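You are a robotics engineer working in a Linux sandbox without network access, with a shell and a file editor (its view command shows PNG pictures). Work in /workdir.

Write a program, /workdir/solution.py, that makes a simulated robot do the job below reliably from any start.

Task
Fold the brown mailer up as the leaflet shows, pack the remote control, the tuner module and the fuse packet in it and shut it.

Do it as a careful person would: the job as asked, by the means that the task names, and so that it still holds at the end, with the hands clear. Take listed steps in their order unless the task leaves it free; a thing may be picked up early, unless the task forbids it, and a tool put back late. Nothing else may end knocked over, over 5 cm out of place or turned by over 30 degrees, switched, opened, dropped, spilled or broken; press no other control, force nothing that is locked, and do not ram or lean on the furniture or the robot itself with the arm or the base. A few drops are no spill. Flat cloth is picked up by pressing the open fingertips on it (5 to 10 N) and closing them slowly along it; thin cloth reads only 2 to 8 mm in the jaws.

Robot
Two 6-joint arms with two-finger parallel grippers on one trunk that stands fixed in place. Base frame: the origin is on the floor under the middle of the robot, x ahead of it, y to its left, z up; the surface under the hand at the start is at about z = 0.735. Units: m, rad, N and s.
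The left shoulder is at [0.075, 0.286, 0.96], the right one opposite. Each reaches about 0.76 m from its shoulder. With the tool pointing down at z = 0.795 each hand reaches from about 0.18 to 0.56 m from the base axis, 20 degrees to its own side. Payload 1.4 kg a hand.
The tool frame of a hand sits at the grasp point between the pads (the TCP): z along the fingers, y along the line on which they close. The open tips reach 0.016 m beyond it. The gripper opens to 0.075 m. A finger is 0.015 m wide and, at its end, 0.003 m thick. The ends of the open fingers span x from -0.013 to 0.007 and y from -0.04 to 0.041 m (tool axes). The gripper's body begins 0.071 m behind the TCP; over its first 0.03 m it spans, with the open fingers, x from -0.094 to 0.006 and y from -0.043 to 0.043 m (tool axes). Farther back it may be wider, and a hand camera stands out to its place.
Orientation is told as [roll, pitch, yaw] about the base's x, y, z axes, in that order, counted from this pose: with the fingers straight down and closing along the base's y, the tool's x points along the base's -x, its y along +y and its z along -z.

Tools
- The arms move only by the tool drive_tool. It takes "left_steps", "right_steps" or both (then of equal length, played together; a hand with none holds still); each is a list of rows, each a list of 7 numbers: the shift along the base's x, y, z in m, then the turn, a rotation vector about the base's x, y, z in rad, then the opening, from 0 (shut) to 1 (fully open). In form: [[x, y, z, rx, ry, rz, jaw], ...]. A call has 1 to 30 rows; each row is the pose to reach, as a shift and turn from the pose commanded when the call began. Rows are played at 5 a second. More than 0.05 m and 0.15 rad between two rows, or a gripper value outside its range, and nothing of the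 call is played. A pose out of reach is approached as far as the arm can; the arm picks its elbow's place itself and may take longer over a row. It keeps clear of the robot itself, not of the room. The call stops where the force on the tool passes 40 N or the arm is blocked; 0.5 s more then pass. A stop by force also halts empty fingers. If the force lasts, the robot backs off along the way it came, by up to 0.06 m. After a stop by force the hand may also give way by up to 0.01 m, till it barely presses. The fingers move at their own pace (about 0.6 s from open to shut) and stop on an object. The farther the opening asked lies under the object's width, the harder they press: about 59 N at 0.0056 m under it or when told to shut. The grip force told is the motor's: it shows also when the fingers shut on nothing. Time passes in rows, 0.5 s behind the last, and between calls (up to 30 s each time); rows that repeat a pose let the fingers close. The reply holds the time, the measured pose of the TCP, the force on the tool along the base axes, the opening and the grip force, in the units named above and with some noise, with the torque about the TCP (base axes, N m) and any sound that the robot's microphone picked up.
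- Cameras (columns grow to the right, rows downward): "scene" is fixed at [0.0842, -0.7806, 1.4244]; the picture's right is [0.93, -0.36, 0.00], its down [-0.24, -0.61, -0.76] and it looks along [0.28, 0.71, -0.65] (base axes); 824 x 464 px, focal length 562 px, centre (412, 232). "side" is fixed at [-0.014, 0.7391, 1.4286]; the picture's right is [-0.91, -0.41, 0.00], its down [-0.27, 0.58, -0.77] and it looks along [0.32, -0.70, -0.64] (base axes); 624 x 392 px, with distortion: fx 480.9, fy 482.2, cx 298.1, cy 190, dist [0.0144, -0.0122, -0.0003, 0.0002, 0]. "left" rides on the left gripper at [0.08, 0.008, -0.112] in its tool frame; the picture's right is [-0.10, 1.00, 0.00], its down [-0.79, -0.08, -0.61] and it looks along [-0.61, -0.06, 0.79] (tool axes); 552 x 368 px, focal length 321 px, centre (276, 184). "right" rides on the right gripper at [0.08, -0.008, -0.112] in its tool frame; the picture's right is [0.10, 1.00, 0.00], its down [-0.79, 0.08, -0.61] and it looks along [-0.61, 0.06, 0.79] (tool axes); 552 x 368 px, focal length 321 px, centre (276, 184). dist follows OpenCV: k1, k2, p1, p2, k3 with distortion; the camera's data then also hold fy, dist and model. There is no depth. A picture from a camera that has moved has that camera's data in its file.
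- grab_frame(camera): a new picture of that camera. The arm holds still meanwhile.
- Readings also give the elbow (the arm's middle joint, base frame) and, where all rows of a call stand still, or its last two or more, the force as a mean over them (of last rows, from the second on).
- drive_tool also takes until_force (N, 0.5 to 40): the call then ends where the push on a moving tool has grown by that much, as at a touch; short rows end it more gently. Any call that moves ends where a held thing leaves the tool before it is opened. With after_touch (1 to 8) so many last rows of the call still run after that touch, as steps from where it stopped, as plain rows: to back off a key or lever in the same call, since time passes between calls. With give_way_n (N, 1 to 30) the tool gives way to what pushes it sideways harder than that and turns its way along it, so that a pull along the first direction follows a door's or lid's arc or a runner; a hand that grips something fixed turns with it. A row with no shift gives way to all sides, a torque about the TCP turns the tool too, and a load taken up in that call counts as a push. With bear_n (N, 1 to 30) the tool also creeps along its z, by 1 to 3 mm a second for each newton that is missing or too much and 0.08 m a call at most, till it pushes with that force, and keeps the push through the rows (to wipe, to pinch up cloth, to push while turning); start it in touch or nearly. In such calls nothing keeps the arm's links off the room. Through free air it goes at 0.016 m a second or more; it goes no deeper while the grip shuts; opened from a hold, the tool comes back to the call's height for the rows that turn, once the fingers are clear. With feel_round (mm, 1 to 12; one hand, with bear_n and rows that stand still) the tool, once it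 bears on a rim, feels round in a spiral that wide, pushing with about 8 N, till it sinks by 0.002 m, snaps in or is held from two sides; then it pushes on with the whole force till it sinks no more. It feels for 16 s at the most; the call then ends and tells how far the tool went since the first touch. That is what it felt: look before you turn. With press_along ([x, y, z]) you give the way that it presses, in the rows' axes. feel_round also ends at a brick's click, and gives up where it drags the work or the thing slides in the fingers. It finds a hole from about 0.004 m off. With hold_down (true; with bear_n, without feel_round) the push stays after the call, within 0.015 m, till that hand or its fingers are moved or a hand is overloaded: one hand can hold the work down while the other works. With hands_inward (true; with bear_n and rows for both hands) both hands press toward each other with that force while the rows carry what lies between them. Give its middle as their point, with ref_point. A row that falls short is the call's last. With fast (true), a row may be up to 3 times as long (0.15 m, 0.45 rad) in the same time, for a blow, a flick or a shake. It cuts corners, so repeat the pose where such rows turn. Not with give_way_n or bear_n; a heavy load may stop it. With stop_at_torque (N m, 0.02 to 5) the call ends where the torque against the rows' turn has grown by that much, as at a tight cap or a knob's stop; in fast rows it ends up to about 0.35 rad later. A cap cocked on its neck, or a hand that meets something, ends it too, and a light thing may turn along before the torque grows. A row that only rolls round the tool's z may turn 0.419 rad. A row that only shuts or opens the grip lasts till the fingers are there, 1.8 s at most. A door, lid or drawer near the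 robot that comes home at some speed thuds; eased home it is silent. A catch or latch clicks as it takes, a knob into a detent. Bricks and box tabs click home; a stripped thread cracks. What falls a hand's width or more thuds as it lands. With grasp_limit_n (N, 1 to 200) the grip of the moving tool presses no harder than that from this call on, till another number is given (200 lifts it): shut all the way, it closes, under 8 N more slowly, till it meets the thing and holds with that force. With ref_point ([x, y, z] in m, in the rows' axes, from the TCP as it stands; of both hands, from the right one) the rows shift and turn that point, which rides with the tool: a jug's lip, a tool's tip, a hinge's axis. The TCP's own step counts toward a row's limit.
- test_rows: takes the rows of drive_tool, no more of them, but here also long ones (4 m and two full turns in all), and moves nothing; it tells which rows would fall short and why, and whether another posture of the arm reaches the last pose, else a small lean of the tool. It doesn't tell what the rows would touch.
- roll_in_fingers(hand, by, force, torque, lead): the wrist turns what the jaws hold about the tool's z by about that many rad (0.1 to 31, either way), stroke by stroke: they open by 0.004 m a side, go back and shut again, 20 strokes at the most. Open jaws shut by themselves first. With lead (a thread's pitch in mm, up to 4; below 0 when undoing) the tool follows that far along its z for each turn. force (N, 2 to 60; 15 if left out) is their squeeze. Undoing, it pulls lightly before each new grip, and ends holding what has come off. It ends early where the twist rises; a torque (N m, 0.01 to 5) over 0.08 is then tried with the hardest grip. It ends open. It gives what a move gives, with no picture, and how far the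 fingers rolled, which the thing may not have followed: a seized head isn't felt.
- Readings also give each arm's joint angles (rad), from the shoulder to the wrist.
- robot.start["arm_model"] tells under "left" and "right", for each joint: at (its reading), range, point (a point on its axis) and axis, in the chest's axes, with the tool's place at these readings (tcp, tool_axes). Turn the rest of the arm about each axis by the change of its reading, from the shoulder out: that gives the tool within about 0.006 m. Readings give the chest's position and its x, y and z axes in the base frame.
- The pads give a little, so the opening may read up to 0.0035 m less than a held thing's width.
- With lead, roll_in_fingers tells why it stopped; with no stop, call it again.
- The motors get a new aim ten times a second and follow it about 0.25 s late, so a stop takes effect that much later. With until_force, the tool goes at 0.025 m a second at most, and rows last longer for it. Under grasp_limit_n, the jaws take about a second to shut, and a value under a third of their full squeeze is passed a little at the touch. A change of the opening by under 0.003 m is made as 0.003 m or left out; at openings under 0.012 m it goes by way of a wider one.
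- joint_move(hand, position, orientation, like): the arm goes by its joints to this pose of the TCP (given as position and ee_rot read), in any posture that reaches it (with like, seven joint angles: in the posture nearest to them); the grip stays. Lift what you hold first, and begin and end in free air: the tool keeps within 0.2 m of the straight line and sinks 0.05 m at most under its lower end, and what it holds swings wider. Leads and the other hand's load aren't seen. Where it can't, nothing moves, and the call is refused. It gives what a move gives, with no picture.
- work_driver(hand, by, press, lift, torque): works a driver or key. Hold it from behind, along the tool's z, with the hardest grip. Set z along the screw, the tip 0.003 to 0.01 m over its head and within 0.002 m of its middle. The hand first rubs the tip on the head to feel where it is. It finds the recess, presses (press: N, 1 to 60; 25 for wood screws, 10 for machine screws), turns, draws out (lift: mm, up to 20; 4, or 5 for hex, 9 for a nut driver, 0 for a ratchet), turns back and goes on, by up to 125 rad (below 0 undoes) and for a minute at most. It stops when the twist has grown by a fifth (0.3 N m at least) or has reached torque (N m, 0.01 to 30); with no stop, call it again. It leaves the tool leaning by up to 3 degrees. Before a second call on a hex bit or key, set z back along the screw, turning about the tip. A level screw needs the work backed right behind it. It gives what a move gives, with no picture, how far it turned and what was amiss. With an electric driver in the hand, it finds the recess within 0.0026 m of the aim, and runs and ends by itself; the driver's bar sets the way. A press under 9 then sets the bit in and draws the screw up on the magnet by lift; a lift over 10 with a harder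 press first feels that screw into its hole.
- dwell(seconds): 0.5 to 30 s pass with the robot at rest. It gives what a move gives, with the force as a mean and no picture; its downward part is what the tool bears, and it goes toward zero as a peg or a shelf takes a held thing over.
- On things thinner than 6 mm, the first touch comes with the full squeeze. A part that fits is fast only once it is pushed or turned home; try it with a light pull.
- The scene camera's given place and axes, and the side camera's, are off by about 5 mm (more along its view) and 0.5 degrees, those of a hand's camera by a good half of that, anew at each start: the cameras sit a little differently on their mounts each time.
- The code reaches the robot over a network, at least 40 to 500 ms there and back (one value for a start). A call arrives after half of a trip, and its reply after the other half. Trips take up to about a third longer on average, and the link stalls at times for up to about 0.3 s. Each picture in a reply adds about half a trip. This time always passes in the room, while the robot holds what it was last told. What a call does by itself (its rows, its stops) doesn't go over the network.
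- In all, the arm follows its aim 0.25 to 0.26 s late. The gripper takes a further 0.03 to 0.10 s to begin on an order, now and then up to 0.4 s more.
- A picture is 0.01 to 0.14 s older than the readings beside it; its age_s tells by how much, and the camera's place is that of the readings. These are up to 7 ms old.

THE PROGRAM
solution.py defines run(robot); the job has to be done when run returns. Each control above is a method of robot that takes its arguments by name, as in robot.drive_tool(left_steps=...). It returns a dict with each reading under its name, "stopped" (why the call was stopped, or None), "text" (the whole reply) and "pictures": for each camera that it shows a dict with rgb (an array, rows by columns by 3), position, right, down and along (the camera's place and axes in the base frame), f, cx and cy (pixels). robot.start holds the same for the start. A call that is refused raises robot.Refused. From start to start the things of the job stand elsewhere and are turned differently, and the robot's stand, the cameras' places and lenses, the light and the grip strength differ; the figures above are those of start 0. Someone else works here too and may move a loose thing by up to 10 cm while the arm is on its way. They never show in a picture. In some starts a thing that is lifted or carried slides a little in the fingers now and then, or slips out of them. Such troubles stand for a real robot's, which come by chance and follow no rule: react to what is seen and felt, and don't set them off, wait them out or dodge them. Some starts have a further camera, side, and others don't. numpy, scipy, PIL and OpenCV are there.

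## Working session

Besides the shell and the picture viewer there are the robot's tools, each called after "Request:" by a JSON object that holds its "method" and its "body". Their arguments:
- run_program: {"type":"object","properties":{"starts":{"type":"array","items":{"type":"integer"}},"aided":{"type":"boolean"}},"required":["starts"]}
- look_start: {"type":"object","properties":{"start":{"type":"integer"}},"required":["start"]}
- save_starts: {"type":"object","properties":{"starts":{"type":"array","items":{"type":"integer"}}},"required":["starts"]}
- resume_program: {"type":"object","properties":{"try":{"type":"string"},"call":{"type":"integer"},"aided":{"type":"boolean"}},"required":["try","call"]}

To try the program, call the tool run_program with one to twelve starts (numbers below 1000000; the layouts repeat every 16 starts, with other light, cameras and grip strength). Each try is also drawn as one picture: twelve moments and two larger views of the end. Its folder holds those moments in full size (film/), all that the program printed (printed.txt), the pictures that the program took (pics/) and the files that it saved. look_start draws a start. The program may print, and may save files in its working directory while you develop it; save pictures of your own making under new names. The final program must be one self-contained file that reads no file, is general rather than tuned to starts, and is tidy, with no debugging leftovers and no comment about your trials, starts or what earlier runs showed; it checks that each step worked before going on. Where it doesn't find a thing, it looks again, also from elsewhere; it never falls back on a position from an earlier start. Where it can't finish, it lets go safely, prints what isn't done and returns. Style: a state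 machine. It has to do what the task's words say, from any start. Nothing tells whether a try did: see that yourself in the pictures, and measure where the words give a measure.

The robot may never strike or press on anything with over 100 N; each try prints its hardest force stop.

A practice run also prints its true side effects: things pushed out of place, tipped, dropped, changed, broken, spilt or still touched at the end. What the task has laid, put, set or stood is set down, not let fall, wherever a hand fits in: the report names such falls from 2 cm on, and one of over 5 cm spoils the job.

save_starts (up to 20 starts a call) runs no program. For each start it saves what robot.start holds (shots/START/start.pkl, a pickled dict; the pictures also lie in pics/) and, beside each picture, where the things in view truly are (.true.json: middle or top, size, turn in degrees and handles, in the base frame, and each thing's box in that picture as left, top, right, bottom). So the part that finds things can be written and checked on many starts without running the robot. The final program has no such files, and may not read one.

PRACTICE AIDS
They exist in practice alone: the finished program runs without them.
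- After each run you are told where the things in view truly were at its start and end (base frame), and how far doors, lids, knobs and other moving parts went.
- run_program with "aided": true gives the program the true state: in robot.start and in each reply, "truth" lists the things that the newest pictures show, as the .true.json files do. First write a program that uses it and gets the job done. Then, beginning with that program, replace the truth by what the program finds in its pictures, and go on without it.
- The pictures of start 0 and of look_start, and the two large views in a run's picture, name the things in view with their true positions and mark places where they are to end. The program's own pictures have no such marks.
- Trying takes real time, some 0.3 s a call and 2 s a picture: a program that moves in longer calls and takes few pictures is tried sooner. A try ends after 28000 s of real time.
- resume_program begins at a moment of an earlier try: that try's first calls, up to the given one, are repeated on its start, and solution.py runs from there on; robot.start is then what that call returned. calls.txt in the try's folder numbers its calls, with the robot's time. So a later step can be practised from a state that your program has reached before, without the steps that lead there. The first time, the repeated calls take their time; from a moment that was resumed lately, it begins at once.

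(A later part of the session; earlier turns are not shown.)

```bash
cd /workdir/dev && wc -l kin.py model.py vis.py fit.py things.py arm.py ops.py job.py && cat job.py
```

```text
  113 kin.py
   47 model.py
  184 vis.py
  205 fit.py
   52 things.py
  320 arm.py
  704 ops.py
  204 job.py
 1829 total


# ---------------------------------------------------------------- the state machine
STATES = {
    "measure": "finding the mailer",
    "place_blank": "bringing it within reach",
    "crease_sides": "creasing the side flaps",
    "front_up": "raising the front wall",
    "front_ears_in": "turning the front ears in",
    "first_side": "raising the back wall and locking one side wall",
    "second_side": "locking the other side wall",
    "release": "setting the tray straight",
    "pack": "packing the three things",
    "bend_wings": "bending the lid's wings",
    "bend_flap": "bending the tuck flap",
    "shut": "shutting the lid"}
TRIES = 4


class Job(Folding, Packing, Closing):
    """Each state skips what is done already, checks its own work and names the state that follows."""

    def __init__(self, rig):
        super().__init__(rig)
        self.near, self.far = HANDS
        self.packed = self.reopened = 0

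    def measure(self):
        if not self.rig.calibrate():
            raise Trouble("the flat mailer was not seen clearly")
        self.park(HANDS, 0)
        self.see()
        return "place_blank"

    def place_blank(self):
        """A far blank is drawn near till its front edge is clear of the board's, which would stop the finger."""
        x, y, _ = self.rig.pose
        self.near, self.far = HANDS if y > 0 else HANDS[::-1]
        if x < 0.347:
            self.slide(min(0.035, 0.355 - x))
        elif x > 0.398:
            self.slide(min(-0.038, 0.39 - x))
        return "crease_sides"

    def crease_sides(self):
        for hand, x in ((self.near, 40), (self.far, 58)):
            ear = hand + " back ear"
            if self.angles[ear] < 70 or self.bend(hand) < 18:
                self.hold(OTHER[hand], x, 50)
                self.see()
                if self.angles[ear] < 70:
                    self.back_ear(hand)
                self.pry_side(hand)
                self.park(OTHER[hand])
            if self.angles[ear] < 70 or self.bend(hand) < 18:
                raise Trouble(f"the {hand} side is not creased")
        return "front_up"

    def front_up(self):
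        for least in (63, 63, 50):
            if self.angles["front"] > least:
                return "front_ears_in"
            self.hold(self.near, 58, 29, 38, 25)
            self.see()
            self.front_wall(self.far)
            self.overfold_front(self.far)
            self.park(self.near)
        raise Trouble("the front wall does not stay up")

    def front_ears_in(self):
        for hand in (self.near, self.far):
            if self.angles[hand + " front ear"] < 76:
                self.see({"front": 74}, 6)
                self.pinch_front(OTHER[hand])
                self.see({"front": 86}, 4)
                self.front_ear(hand)
                self.let_go(OTHER[hand], 0.04)
            if self.angles[hand + " front ear"] < 76:
                raise Trouble(f"the {hand} front ear does not stay in")
        return "first_side"

    def first_side(self):
        self.see({"front": 74, "left front ear": 88, "right front ear": 88}, 12)
        for hand in HANDS:
            self.spread_ears(hand)
        self.raise_back()
        self.span(self.far)
        self.let_go(self.near)
        self.see({"front": 88, "back": 88, self.near + " back ear": 80, self.near + " front ear": 88}, 12)
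        if min(self.angles["front"], self.angles["back"]) < 80:
            raise Trouble("the long walls are not held upright")
        self.close_side(self.near)
        return "second_side"

    def second_side(self):
        if self.rig.arms[self.near].parked:
            self.go(self.near, Way(at(0, 97, 95), across(4, 34), 0.04, speed=0.25, swing=True), Way(at(14, 94, 28)),
                    self.astride(3, 16), self.astride(10, 16))
        else:
            self.let_go(self.far)
        self.see({self.far + " front ear": 85, self.far + " back ear": 80})
        self.close_side(self.far)
        self.fast |= {"front", "back"}
        self.angles.update({"front": 90, "back": 90})
        return "release"

    def release(self):
        """Presses the first side wall fully home, lets go and sets the tray where both hands reach its lid."""
        if not self.rig.arms[self.near].parked:
            self.go(self.near, self.astride(28, 16, 5), self.astride(28, 16, 4), self.astride(3, 16))
            self.go(HANDS, Way(at(14, 94, 22), gap=0.04, rows=3), Way(at(0, 97, 95), across(4, 34)))
        self.park(HANDS)
        self.see()
        self.centre(0.015, 0.1)
        return "pack"

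    def pack(self):
        """Packs the next thing on top of those before it."""
        level, name = self.packed, list(THINGS)[self.packed]
        self.centre(0.04, 0.2)
        grasp, laid = self.pick(name), False
        if grasp:
            self.carry_in(*grasp)
            laid = self.lay(grasp[0], name, level, grasp[1])
        else:
            self.park(HANDS, 0)
        if not laid and not (name in self.carried and self.in_tray(name, level)):
            raise Trouble(f"the {name} is seen neither in the tray nor within reach")
        self.straighten(name, level)
        self.packed += 1
        return "pack" if self.packed < len(THINGS) else "bend_wings"

    def bend_wings(self):
        if min(self.angles[hand + " wing"] for hand in HANDS) < 35:
            self.crease_wings()
        for hand in (self.near, self.far) * 2:
            if 35 <= self.angles[hand + " wing"] < 85:
                self.flatten_wing(hand)
        if min(self.angles[hand + " wing"] for hand in HANDS) < 80:
            raise Trouble("a wing does not keep its bend")
        return "bend_flap"

    def bend_flap(self):
        for force in (5.5, 6, 6.5):
            if self.angles["flap"] < 48:
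                self.crease_flap(self.near, force)
        if self.angles["flap"] < 30:
            raise Trouble("the flap does not keep its bend")
        return "shut"

    def shut(self):
        """Tucks the lid in; one that springs open again is bent upright for another go."""
        if self.angles["lid"] < (35 if self.reopened else 20):
            self.tuck(self.near)
        self.see_lid()
        if self.angles["lid"] <= 72 and self.reopened < 2:
            self.reopened += 1
            for more in (8, 24):
                if self.angles["lid"] > 14:
                    self.reopen(self.near, min(more + 0.7 * self.angles["lid"], 45))
            return "bend_wings"
        for _ in range(2):
            if 72 < self.angles["lid"] < 88.5:
                self.press_lid(self.near)
        if self.angles["lid"] < 86:
            raise Trouble("the lid does not stay shut")
        if min(self.angles[name] for name in LID) < 45:
            raise Trouble("the flap or a wing has stayed outside")
        return "done"

    def clear(self, aside=0.0):
        """Sets a held thing down, lets go of the mailer and draws both hands back."""
        if self.held:
            self.put_back()
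        self.rig.move({hand: [Way(rows=3), Way(gap=max(arm.gap, 0.03), rows=3)] for hand, arm in self.rig.arms.items()})
        self.park(HANDS, 90, aside)
        if not self.fast:
            self.angles.update({"front": min(self.angles["front"], 74), "back": min(self.angles["back"], 44)})

    def work(self, state="measure"):
        """Runs the states, each again after a trouble; gives the state that could not be finished, or "done"."""
        troubles = 0
        while state != "done" and troubles < TRIES:
            try:
                if troubles:
                    self.clear(at(25 * (troubles - 1), 0, 0))
                    if state != "measure":
                        self.see(dict(self.angles), 12)
                state, troubles = getattr(self, state)(), 0
            except (Trouble, self.rig.robot.Refused) as trouble:
                print(f"{STATES[state]}: {trouble}")
                troubles += 1
        return state


def run(robot):
    job = Job(Rig(robot))
    state = job.work()
    if state != "done":
        try:
            job.clear()
        except (Trouble, robot.Refused) as trouble:
            print("The hands could not be drawn back:", trouble)
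        print("Not done:", "; ".join(list(STATES.values())[list(STATES).index(state):]))
```

```bash
cd /workdir/dev && cat things.py
```

```text
# ---------------------------------------------------------------- pictures of the things to pack
THINGS = {"remote control": (0.041, 0.145, 0.013), "tuner module": (0.046, 0.082, 0.016),
          "fuse packet": (0.040, 0.062, 0.016)}
LAYER = 0.016


def match_top(views, name, centre, reach, cell, yaws, barred=()):
    """The place and yaw where a thing's top stands out best on all four sides, and how well it does."""
    width, length = (int(round(size / 2 / cell)) for size in THINGS[name][:2])
    band, n = 2 if cell > 0.002 else 3, int(np.hypot(*reach) / cell) + length + 4
    a, b = np.meshgrid(*[cell * np.arange(-n, n + 1)] * 2, indexing="ij")
    step, best = np.sign(np.arange(band, -band - 1, -1))[:, None] / band, (-1, centre, 0.0)
    maps, allowed = [], np.float32((np.abs(a) <= reach[0]) & (np.abs(b) <= reach[1]))
    for spot, radius in barred:
        allowed[np.hypot(centre[0] + a - spot[0], centre[1] + b - spot[1]) < radius] = 0
    for view in views:
        uv = view.project(centre + np.stack([a, b, 0 * a], -1))
        log, tint = view.sample(view.log, uv), view.sample(view.tint, uv) - view.grey
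        if name == "fuse packet":
            value, suits = log[..., 2] - np.clip(tint, -0.6, 0.5), tint < -0.35
        else:
            value, suits = log[..., 1] - 2 * np.maximum(np.abs(tint - 0.03) - 0.16, 0), np.abs(tint - 0.05) < 0.25
        maps.append(np.dstack([value, suits, view.sample(view.free, uv)]).astype(np.float32))
    for yaw in yaws:
        turn, sides, shown = cv2.getRotationMatrix2D((n, n), -np.degrees(yaw), 1), 0, 0
        for image in maps:
            value, suits, free = cv2.split(cv2.warpAffine(image, turn, a.shape))
            free = cv2.erode((free > 0.99).astype(np.float32), np.ones((2 * band + 1,) * 2))
            parts = []
            for axis, kernel, half, size in ((0, step, length, (2 * width - 1, 1)),
                                             (1, step.T, width, (1, 2 * length - 1))):
                drop = cv2.filter2D(value, -1, kernel)
                pair = np.array([cv2.blur(drop / (np.abs(drop) + 0.2) * free, size), cv2.blur(free, size)])
                parts += [np.roll(pair, -s * half, axis + 1) * np.float32([s, 1])[:, None, None] for s in (1, -1)]
            parts.append([cv2.blur(x, (2 * width - 1, 2 * length - 1)) for x in ((1.6 * suits - 0.8) * free, free)])
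            sides, shown = sides + np.array(parts)[:, 0], shown + np.array(parts)[:, 1]
        sides = sides / (shown + 0.15)
        score = (sides.mean(0) + sides.min(0)) / 2 + cv2.warpAffine(allowed, turn, a.shape) - 1
        i, j = np.unravel_index(score.argmax(), score.shape)
        if score[i, j] > best[0]:
            best = (score[i, j], centre + rz(yaw) @ [a[i, j], b[i, j], 0], yaw)
    return best


def find_thing(views, name, centre, reach, least=0.37, barred=()):
    """The middle of a thing's top and its yaw, or None; reach is along x and y, barred lists spots with a radius."""
    _, spot, yaw = match_top(views, name, centre, reach, 0.003, np.radians(np.arange(0, 180, 7.5)), barred)
    yaws = yaw + np.radians(np.arange(-7.5, 8, 1.5))
    score, spot, yaw = match_top(views, name, spot, (0.008, 0.008), 0.001, yaws)
    return (spot, yaw) if score > least else None
```

```bash
cd /workdir/dev && sed -n 1,400p ops.py
```

```text
# ---------------------------------------------------------------- the hands' work
X, Y, Z = np.eye(3)
OTHER = {"left": "right", "right": "left"}
LID = ("lid", "flap", "left wing", "right wing")
PRESS_X = 0.41
LID_X = 0.4
HAND_PARTS = 1e-3 * np.array([(92, 0, -143), (-85, 30, -100), (-85, -30, -100), (0, 45, -80), (0, -45, -80)])
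LOOKOUTS = ((None, None), ((-0.05, 0.39, 0.205), 0.075), ((-0.12, 0.33, 0.205), 0), ((0.04, 0.32, 0.19), 0.075),
            ((-0.04, 0.52, 0.19), 0.075), ((-0.12, 0.33, 0.205), 0.075), ((0.03, 0.42, 0.19), 0))
TRAY_BLOCKS = 1e-3 * np.array([[(0, 0, 36), (58, 100, 37)], [(56, 0, 135), (5, 149, 40)], [(56, 0, 160), (7, 87, 88)]])
OVER_TRAY, BESIDE_TRAY = np.array([(-0.006, 0, 0.1), (-0.03, 0.28, 0.11)])
PALM_EDGE = np.array([0.007, 0, -0.079])


def across(out=0.0, pitch=0.0):
    """Left tool axes, closing along y, camera toward the robot; the hand leans outward and toward the robot."""
    return rx(-np.radians(out)) @ ry(-np.radians(pitch)) @ DOWN


def along(out=0.0, pitch=0.0):
    """Left tool axes, closing along x, camera outward; the hand leans outward and toward the robot."""
    return ry(-np.radians(pitch)) @ rx(-np.radians(out)) @ rz(-np.pi / 2) @ DOWN


def at(x, y, z):
    return np.array([x, y, z]) / 1000


def sole(R):
    """How far the lowest corner of the shut fingertips lies under their middle."""
    return -min((R @ at(x, y, 1))[2] for x in (-6, 7) for y in (-3, 3)) * Z


def landing(p, force):
    """Waypoints that set the fingertips down gently at p and then press."""
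    return [Way(p + 0.016 * Z), Way(p + 0.006 * Z, speed=0.05), Way(p, speed=0.016), Way(force=-3 * Z, rows=2),
            Way(force=-force * Z, rows=1 + force // 12)]


class Work:
    """What all the handwork shares. Lengths given to at() are in mm; angles of creases and leans are in degrees."""

    def __init__(self, rig):
        self.rig, self.go = rig, rig.go
        self.angles = dict.fromkeys(NAMES[1:], 0.0)
        self.fast, self.carried = set(), set()
        self.held = None

    def figures(self):
        x, y, yaw = self.rig.pose
        return np.array([1000 * x, 1000 * y, np.degrees(yaw), *self.angles.values()])

    def see(self, bent=(), spread=10, hands=()):
        """Measures the mailer's place and creases; those in bent are expected at new angles."""
        self.angles.update(bent)
        for moved, others, least in ((5, 3, 0.55), (36, 3, 0.52), (12, 15, 0.48)):
            loose = [0.3 if name in self.fast else 2 if "top" in name else max(spread * (name in bent), others)
                     for name in self.angles]
            fit = Fit(self.rig.views(hands), self.figures(), np.array([moved, moved, moved / 3, *loose]))
            if fit.quality > least:
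                x, y, yaw = fit.figures[:3]
                self.rig.pose = np.array([x / 1000, y / 1000, np.radians(yaw)])
                self.angles = dict(zip(self.angles, fit.figures[3:]))
                return
            parked = [hand for hand in HANDS if self.rig.arms[hand].parked]
            if parked:
                self.park(parked, 0, at(moved, 10, 25))
        raise Trouble("the mailer is not to be made out")

    def bend(self, hand):
        """How far an inner wall is bent against its outer wall."""
        return self.angles[hand + " top"] + self.angles[hand + " inner"]

    def check_card(self, hands):
        if not all(0.001 < self.rig.arms[hand].gap_read < 0.008 for hand in listed(hands)):
            raise Trouble("the jaws have missed the card")

    def park(self, hands, rise=60, aside=0.0):
        """Draws the hands back to where their cameras overlook the mailer."""
        rig, ways = self.rig, {}
        origin, B = place(np.clip(rig.pose, (0.3, -0.11, -0.1), (0.47, 0.11, 0.1)))
        if "back" in self.fast:
            rest = Way(at(-55, 235, 185) + aside, rz(0.25) @ along(38, 6))
        else:
            rest = Way(at(-60, 205, 185) + aside, rz(0.42) @ along(22))
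        for hand in listed(hands):
            (p, R), way = rig.at(hand, True), rest if hand == "left" else rest.mirrored()
            up = unit(Z - R[:, 2]) * rise / 1000 * (not rig.arms[hand].parked)
            share = next((s for s in (1, 0.6, 0.3) if rig.reaches(hand, Way(p + s * up, R), margin=-0.05)), 0)
            ways[hand] = [Way(rows=2), Way(p + share * up),
                          Way(*rig.own(hand, B @ way.p + origin, B @ way.R), 0.075, speed=0.25, swing=True)]
        rig.move(ways)
        for hand in ways:
            arm = rig.arms[hand]
            if arm.unsure or np.abs(arm.q - arm.command).max() > 0.065:
                rig.resync(hand)
            arm.parked = True

    def let_go(self, hands, gap=0.03):
        self.go(hands, Way(gap=gap, rows=2))
        self.park(hands)


class Folding(Work):
    """The handwork that turns the flat blank into a tray."""

    def slide(self, shift):
        """Pushes the flat blank along x by the edges of both side flaps."""
        way, R = np.sign(shift) * X, along(8, -14 * np.sign(shift))
        start = at(0, 205, 0) - 0.064 * way + sole(R)
        end = start + (0.0095 + abs(shift)) * way
        self.go(HANDS, Way(start + 0.04 * Z, R, 0, speed=0.25, swing=True), *landing(start, 2.5),
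                Way(force=2.5 * (way - Z)), Way(end, force=2.5 * (way - Z), speed=0.05),
                Way(force=2.5 * (way - Z), rows=2), Way(end - 0.01 * way + 0.004 * Z), Way(end - 0.01 * way + 0.04 * Z))
        self.rig.pose = self.rig.pose + shift * X
        self.park(HANDS)
        self.see()

    def hold(self, hand, x, y, out=33, force=22):
        """Presses the mailer on the board with both fingertips."""
        R = along(out)
        p = at(x, y, 3) + sole(R)
        self.go(hand, Way(p + 0.07 * Z, R, 0.07, speed=0.25, swing=True), *landing(p, force))

    def pry(self, hand, hinge, inward, length, R, push=6.0, start=0.0, top=55, moment=0.04):
        """Lifts a flat panel by pushing on its edge, so that it keeps a slope that a finger gets under."""
        start, top = np.radians([start, top])
        depth = np.clip(length * np.sin(start), 0, 0.022)

        def edge(angle):
            return hinge + length * (Z * np.sin(angle) - inward * np.cos(angle)) - 0.002 * inward - depth * Z + sole(R)

        def load(angle):
            lift, c, s = moment / length * min(1, (angle - start) / (0.25 + start)), np.cos(angle), np.sin(angle)
            return inward * (push * c + lift * s) + Z * (lift * c - push * s)

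        first = edge(start) - 0.01 * inward
        over = first + 0.016 * inward + 0.055 * Z
        self.go(hand, Way(over, R, 0, speed=0.25, swing=True), *landing(first, 3),
                Way(edge(start), force=3.5 * inward - 3 * Z, speed=0.04),
                Way(force=5 * inward - 2 * Z, rows=2), Way(force=push * inward - 2 * Z, rows=push // 4),
                Way(force=load(start)),
                *[Way(edge(a), force=load(a), speed=0.05) for a in np.linspace(start, top, 6)[1:]],
                Way(edge(top) - 0.02 * inward), Way(first + 0.026 * Z), Way(over))
        self.park(hand, 25)

    def back_ear(self, hand):
        """Pries a back ear up and lays it flat on its wall, so that it stays nearly square to it."""
        name = hand + " back ear"
        pitch = next((p for p in range(0, 40, 5) if self.rig.reaches(hand, Way(at(105, 110, 0), across(-18, p)))), 40)
        for push in (6, 6, 8, 7):
            if self.angles[name] > 17:
                break
            self.pry(hand, at(86, 95, 0), -Y, 0.051, across(-18, pitch), push, max(self.angles[name], 0), 64)
            self.see({name: 18})
        R, start = across(38, pitch), self.angles[name]
        if start < 12:
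            raise Trouble("a back ear does not come off the board")

        def under(angle, push=0.0, off=0.0):
            if angle < 50:
                p = on("left back ear", at(86, 146, 0), {"left back ear": angle}) + 0.009 * R[:, 2] + 0.002 * R[:, 1]
            else:
                p = on("left back ear", at(86, 135, -3), {"left back ear": angle})
            normal = rx(np.radians(max(angle, 45))) @ Z
            return Way(p - off * normal, R, force=push * normal, speed=0.05 if angle < 70 else 0.09)

        first = under(start).p
        self.go(hand, Way(first + at(0, 26, 35), R, 0, speed=0.25, swing=True), Way(first + at(0, 18, 0), speed=0.06),
                under(start), *[under(a, 2) for a in np.linspace(start + 8, 75, 4)],
                *[under(a, 1) for a in (100, 125, 150, 172)], Way(force=-3 * Z, rows=5),
                *[under(a, 0, 0.003) for a in (150, 120, 90, 65)], Way(at(80, 150, 80)))
        self.park(hand, 0)
        self.see({name: 88}, 25)

    def pry_side(self, hand):
        """Bends an inner wall up far enough for the jaws to take it."""
        for push in (6, 7, 8, 6):
            if self.bend(hand) > 22:
                return
            self.pry(hand, at(0, 174, 0), -Y, 0.07, across(-18), push, max(self.bend(hand), 0), 76, 0.07)
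            self.see({hand + " top": 4, hand + " inner": 20})

    def front_wall(self, hand):
        """Pries the stiff front wall off the board, pushing nearly in line with the hand that holds the mailer."""
        for pitch, push in ((-8, 12), (-13, 13), (-5, 14), (-17, 12), (-10, 16), (-13, 10), (-8, 14)):
            angle = self.angles["front"]
            if angle > 21:
                return
            if angle < 2.2:
                self.pry(hand, at(-56.5, 24, 0), X, 0.0705, along(21, pitch), push, 0, 35, 0.22)
            else:
                self.pry(hand, at(-56.5, 24, 0), X, 0.0705, along(21, -5), 7, angle, 64, 0.22)
            self.see({"front": angle + 8})
        raise Trouble("the front wall does not come off the board")

    def overfold_front(self, hand):
        """Pushes the front wall well past upright, so that it springs back only a little short of it."""
        start = self.angles["front"]

        def push(angle, R, share=1.0):
            turn = ry(np.radians(angle))
            if angle < 90:
                p, force = on("front", at(-127, 60, 1.5), {"front": angle}) - at(3, 0, 22), (3, 0, 3.1)
            else:
                p, force = on("front", at(-108, 60, -3), {"front": angle}), (1, 0, 5)
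            return Way(p + sole(R), R, force=turn @ force * share, speed=0.08)

        R = along(16, -4)
        first = push(start, R).p
        self.go(hand, Way(first + at(-10, 0, 25), R, 0, speed=0.25, swing=True), Way(first - 0.008 * X, speed=0.06),
                Way(first, force=3 * X, speed=0.04, rows=2),
                *[push(a, R) for a in np.linspace(start, 88, 6)[1:]],
                *[push(a, along(25, 5)) for a in (105, 122, 138)],
                Way(force=6 * (X - Z), rows=15), *[push(a, along(25, 5), 0) for a in (125, 100)],
                Way(at(-85, 60, 60)))
        for aside in (25, 75):
            self.park(hand, 60, at(aside, 0, 0))
            self.see({"front": 76}, 16)
            if self.angles["front"] > 63:
                return

    def pinch_front(self, hand):
        """Holds the front wall upright and the mailer down."""
        def grip(wall, rise=0.0, **more):
            return Way(on("front", at(-90, 42, 1.5), {"front": wall}) + rise * Z, along(35, 90 - wall), **more)

        wall = max(self.angles["front"], 66)
        self.go(hand, grip(wall - 8, 0.06, gap=0.05, speed=0.25, swing=True), grip(wall), Way(gap=0, rows=4),
                grip(86, rows=2), Way(force=-14 * Z, rows=2))
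        self.check_card(hand)

    def front_ear(self, hand):
        """Leads a front ear round with one finger, then pinches it flat on its wall so that it stays square to it."""
        def pin(angle, gap, pitch, push=3.0):
            R, turn = along(30, pitch), rz(-np.radians(angle))
            p = at(-56.5, 95, 18 + angle / 15) + turn @ at(-2 - 5 * np.sin(np.radians(angle)), 32, 0)
            return Way(p - R[:, 1] * gap / 2000, R, gap / 1000, push * turn[:, 0], speed=0.06, rows=2)

        start = min(self.angles[hand + " front ear"], 50)
        first = pin(start, 36, 16, 0).p + rz(-np.radians(start)) @ at(-18, 6, 0)
        lean = next((a for a in range(16, 0, -2) if self.rig.reaches(hand, Way(first, along(30, a)), margin=0)), 0)
        self.go(hand, Way(first + at(0, -4, 35), along(26, lean - 4), 0.036, speed=0.25, swing=True),
                Way(first, along(30, lean), speed=0.08), pin(start, 36, lean, 0),
                *[pin(a, 36 + a / 5, lean * (1 - a / 96)) for a in np.linspace(start, 100, 5)[1:]],
                pin(118, 56, 0), pin(134, 52, 0), pin(148, 38, 0, 2), pin(162, 22, 0, 1), pin(174, 8, 0, 0),
                Way(rows=4), pin(140, 44, 0, 0), pin(105, 56, 0, 0), Way(at(-52, 115, 26)))
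        self.park(hand)
        self.see({hand + " front ear": 90}, 30)

    def spread_ears(self, hand):
        """Pushes ears that lean into the tray back out to the side wall's crease."""
        ears = (hand + " front ear", hand + " back ear")
        for y in (83, 90, 97, None):
            if max(self.angles[ear] for ear in ears) < 100:
                return
            if y is None:
                raise Trouble("an ear keeps leaning into the tray")
            self.go(hand, Way(at(-8, 150, 120), along(27, 12), 0.03, speed=0.25, swing=True), Way(at(-5, 70, 90)),
                    Way(at(-1, 48, 42)), Way(at(-1, y, 42), force=Y, speed=0.05), Way(force=Y, rows=2),
                    Way(at(-1, 62, 42)), Way(at(-5, 80, 100)))
            self.park(hand, 0)
            self.see(dict.fromkeys(ears, 84), 15)

    def ear_grip(self, wall, slant, back=0.0, out=20, **more):
        """Waypoint of a hand on a back ear, with the fingers at a slant to the back wall's normal."""
        R = ry(-np.radians(wall)) @ across(out, -slant)
        p = on("left back ear", at(94, 117, 1.5), {"back": wall, "left back ear": 90 - out})
        return Way(p - back * R[:, 2], R, **more)

    def raise_back(self):
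        """Raises the back wall by its ears stroke by stroke, and ends pressing the ears down on the base."""
        grip, rig = self.ear_grip, self.rig

        def widest(wall, back=0.0):
            return next((s for s in range(42, -30, -2)
                         if all(rig.reaches(hand, grip(wall, s), grip(wall, s, back, 12)) for hand in HANDS)), -30)

        def stroke(start, top, slant, out=20):
            return [grip(a, slant, 0, np.interp(a, (56, 76), (20, out)), force=-np.interp(a, (65, 87), (2, 5)) * Z,
                         torque=-0.15 * Y, rows=2) for a in np.linspace(start, top, 6)[1:]]

        wall, y = self.angles["back"], rig.pose[1]
        goal = np.array([PRESS_X, y - np.clip(y, -0.04, 0.04) * (wall < 15), 0])
        slant = widest(wall, 0.04)
        self.go(HANDS, grip(wall, slant - 8, 0.055, 12, gap=0.04, speed=0.25, swing=True), grip(wall, slant, 0.02, 12),
                grip(wall, slant, speed=0.06), Way(gap=0, rows=4))
        for _ in range(3):
            self.check_card(HANDS)
            if slant >= 40 and abs(rig.pose[0] - PRESS_X) < 0.012:
                break
            top = min(slant + 54, 80)
            rest = 0.55 * top
            self.go(HANDS, *stroke(wall, top, slant), *[grip(a, slant) for a in np.linspace(top, rest, 3)[1:]])
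            if rig.pose is not goal:
                lifted = Way(grip(rest, slant).p + 0.006 * Z, speed=0.06)
                self.go(HANDS, lifted)
                rig.pose = goal
                self.go(HANDS, lifted, grip(rest, slant))
            wall = next((a for a in np.linspace(rest, top - 14, 4) if widest(a - 3) >= 42), rest)
            bear = {"force": -2 * Z * (wall > rest), "torque": -0.005 * (wall - rest) * Y}
            self.go(HANDS, grip((rest + wall) / 2, slant, **bear), grip(wall, slant, **bear))
            slant = widest(wall - 3)
            for hand in HANDS:
                self.go(hand, Way(gap=0.02, rows=3), grip(wall, slant), Way(gap=0, rows=4), Way(**bear))
        self.go(HANDS, *stroke(wall, 87, slant, 3), grip(89, slant, 0, 2, force=-10 * Z, torque=-0.1 * Y, rows=4))
        self.angles.update({"back": 88, "left back ear": 87, "right back ear": 87})
        self.check_card(HANDS)
        self.see()

    def span(self, hand):
        """Keeps both long walls upright: the palm drags the front ear down, then the fingertips pinch the back ear."""
        R = across(0, 45)

        def palm(wall, push=(0, 0, 0), rise=0.0, pinch=0.0, **more):
            p = on("left front ear", at(-124, 110, 1.5), {"front": wall, "left front ear": 90}) + rise * Z
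            return Way(p - R @ PALM_EDGE, R, force=push - pinch * Z, torque=np.cross(R @ PALM_EDGE, push), **more)

        wall = self.angles["front"] - 2
        self.go(hand, Way(gap=0.044, rows=2), palm(wall, rise=0.018, speed=0.08),
                palm(wall, rise=0.005, gap=0.034, rows=2), palm(wall, (1, 0, -4), rows=2), palm(wall, (4, 0, -6)),
                palm(90, (4, 0, -7), rows=5), palm(90, (3, 0, -10), rows=3),
                palm(90, (3, 0, -9), gap=0, rows=4), palm(90, (2, 0, -8), pinch=12, rows=3))
        self.check_card(hand)

    def lift_side(self, hand):
        """Creases an outer wall by carrying its inner wall up and part of the way back."""
        def grip(outer, bend, back=0.0, **more):
            R = across(90 - outer - bend, 22)
            p = on("left inner", at(-14, 220, 1.5), {"left outer": outer, "left top": 5, "left inner": bend - 5})
            return Way(p - back * R[:, 2], R, **more)

        outer = self.angles[hand + " outer"]
        bend = max(36 - outer, self.bend(hand))
        self.go(hand, grip(outer, bend + 8, 0.05, gap=0.04, speed=0.25, swing=True), grip(outer, bend, 0.034),
                grip(outer, bend, speed=0.08), Way(gap=0, rows=4))
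        self.check_card(hand)
        rising = np.linspace((outer, bend), (82, 8), 7)[1:]
        self.go(hand, *[grip(a, b, force=rx(np.radians(a)) @ (0, 0, 2)) for a, b in rising], Way(rows=2),
                grip(60, 18), grip(36, 24), Way(gap=0.04, rows=2), grip(36, 24, 0.055), Way(at(-30, 240, 135)))
        self.see({hand + " outer": 37, hand + " top": 3, hand + " inner": 19}, 14, [hand])

    def roll_side(self, hand):
        """Pushes the outer wall upright and backs it with one finger while the other rolls the inner wall down."""
        def corner(outer, top, inner, pitch=34, back=0.0, push=(0, 0)):
            angles = {"left outer": outer, "left top": top, "left inner": inner}
            upper = on("left inner", at(14, 227, -1), angles)
            span = on("left outer", at(14, 123, 0), angles) - upper
            gap, R = min(0.07, np.linalg.norm(span)), across(min(56, np.degrees(np.arctan2(-span[2], span[1]))), pitch)
            p = upper + R[:, 1] * gap / 2 + back * Y
            return Way(p, R, gap, (0, -push[0], -push[1]), speed=0.06 + 2 * back, rows=2)

        outer, top, inner = (self.angles[f"{hand} {name}"] for name in ("outer", "top", "inner"))
        self.go(hand, corner(outer, top, inner, 15, 0.05), corner(outer, top, inner, 20, 0.015),
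                corner(outer + 8, 8, inner + 7, 25, push=(1, 0)), corner(65, 10, 34, push=(1, 0)),
                corner(89, 10, 36, push=(2, 1)),
                *[corner(89, a, b, push=(2, 3)) for a, b in ((12, 62), (15, 85), (17, 105), (22, 120), (40, 120))],
                self.astride(2, 14, z=26))

    def astride(self, force, gap, rows=3, z=15):
        """Waypoint of a hand astride a side wall, with its palm bearing on the wall's top."""
        R = across(0, 34)
        return Way(at(14, 98.5 - gap / 2, z), R, gap / 1000, (0, -1, -force),
                   np.cross(R @ PALM_EDGE, -force * Z) * (z < 20), rows=rows)

    def lock_side(self, hand):
        """Works the top crease, then sweeps the tabs over their slots under load and presses till they click."""
        press, self.rig.heard = self.astride, ""
        for attempt, force in enumerate((29, 31, 33, 31, 33, 35)):
            if attempt % 2 == 0:
                self.go(hand, press(15, 14, 4), press(15, 34, 2), press(force, 34), press(force, 25), press(force, 34),
                        press(3, 34), press(3, 14))
            self.go(hand, press(force - 4, 14, 6), press(force - 4, 14, 2), press(force - 4, 7, 4),
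                    press(force - 4, 16), press(force + 1, 16, 2), press(force + 1, 16), press(10, 16))
            if "click" in self.rig.heard:
                return
        raise Trouble("the tabs do not click home")

    def close_side(self, hand):
        """Rolls a side wall over its two ears and locks it."""
        self.spread_ears(hand)
        self.lift_side(hand)
        self.roll_side(hand)
        self.lock_side(hand)
        locked = [f"{hand} {part}" for part in ("front ear", "back ear", "outer", "top", "inner")]
        self.angles.update(dict.fromkeys(locked, 90.0))
        self.fast.update(locked)

    def centre(self, shift, turn):
        """Carries the tray by its side walls to where both hands reach its lid, if it is farther off than this."""
        def grip(z, gap, **more):
            return Way(at(0, 94.5, z), across(4, 30), gap, **more)

        x, y, yaw = self.rig.pose
        if np.hypot(x - LID_X, y / 2.4) < shift and abs(yaw) < turn:
            return
        self.go(HANDS, grip(110, 0.045, speed=0.25, swing=True), grip(48, 0.045), Way(gap=0.0085), Way(rows=3),
                grip(52, None))
```

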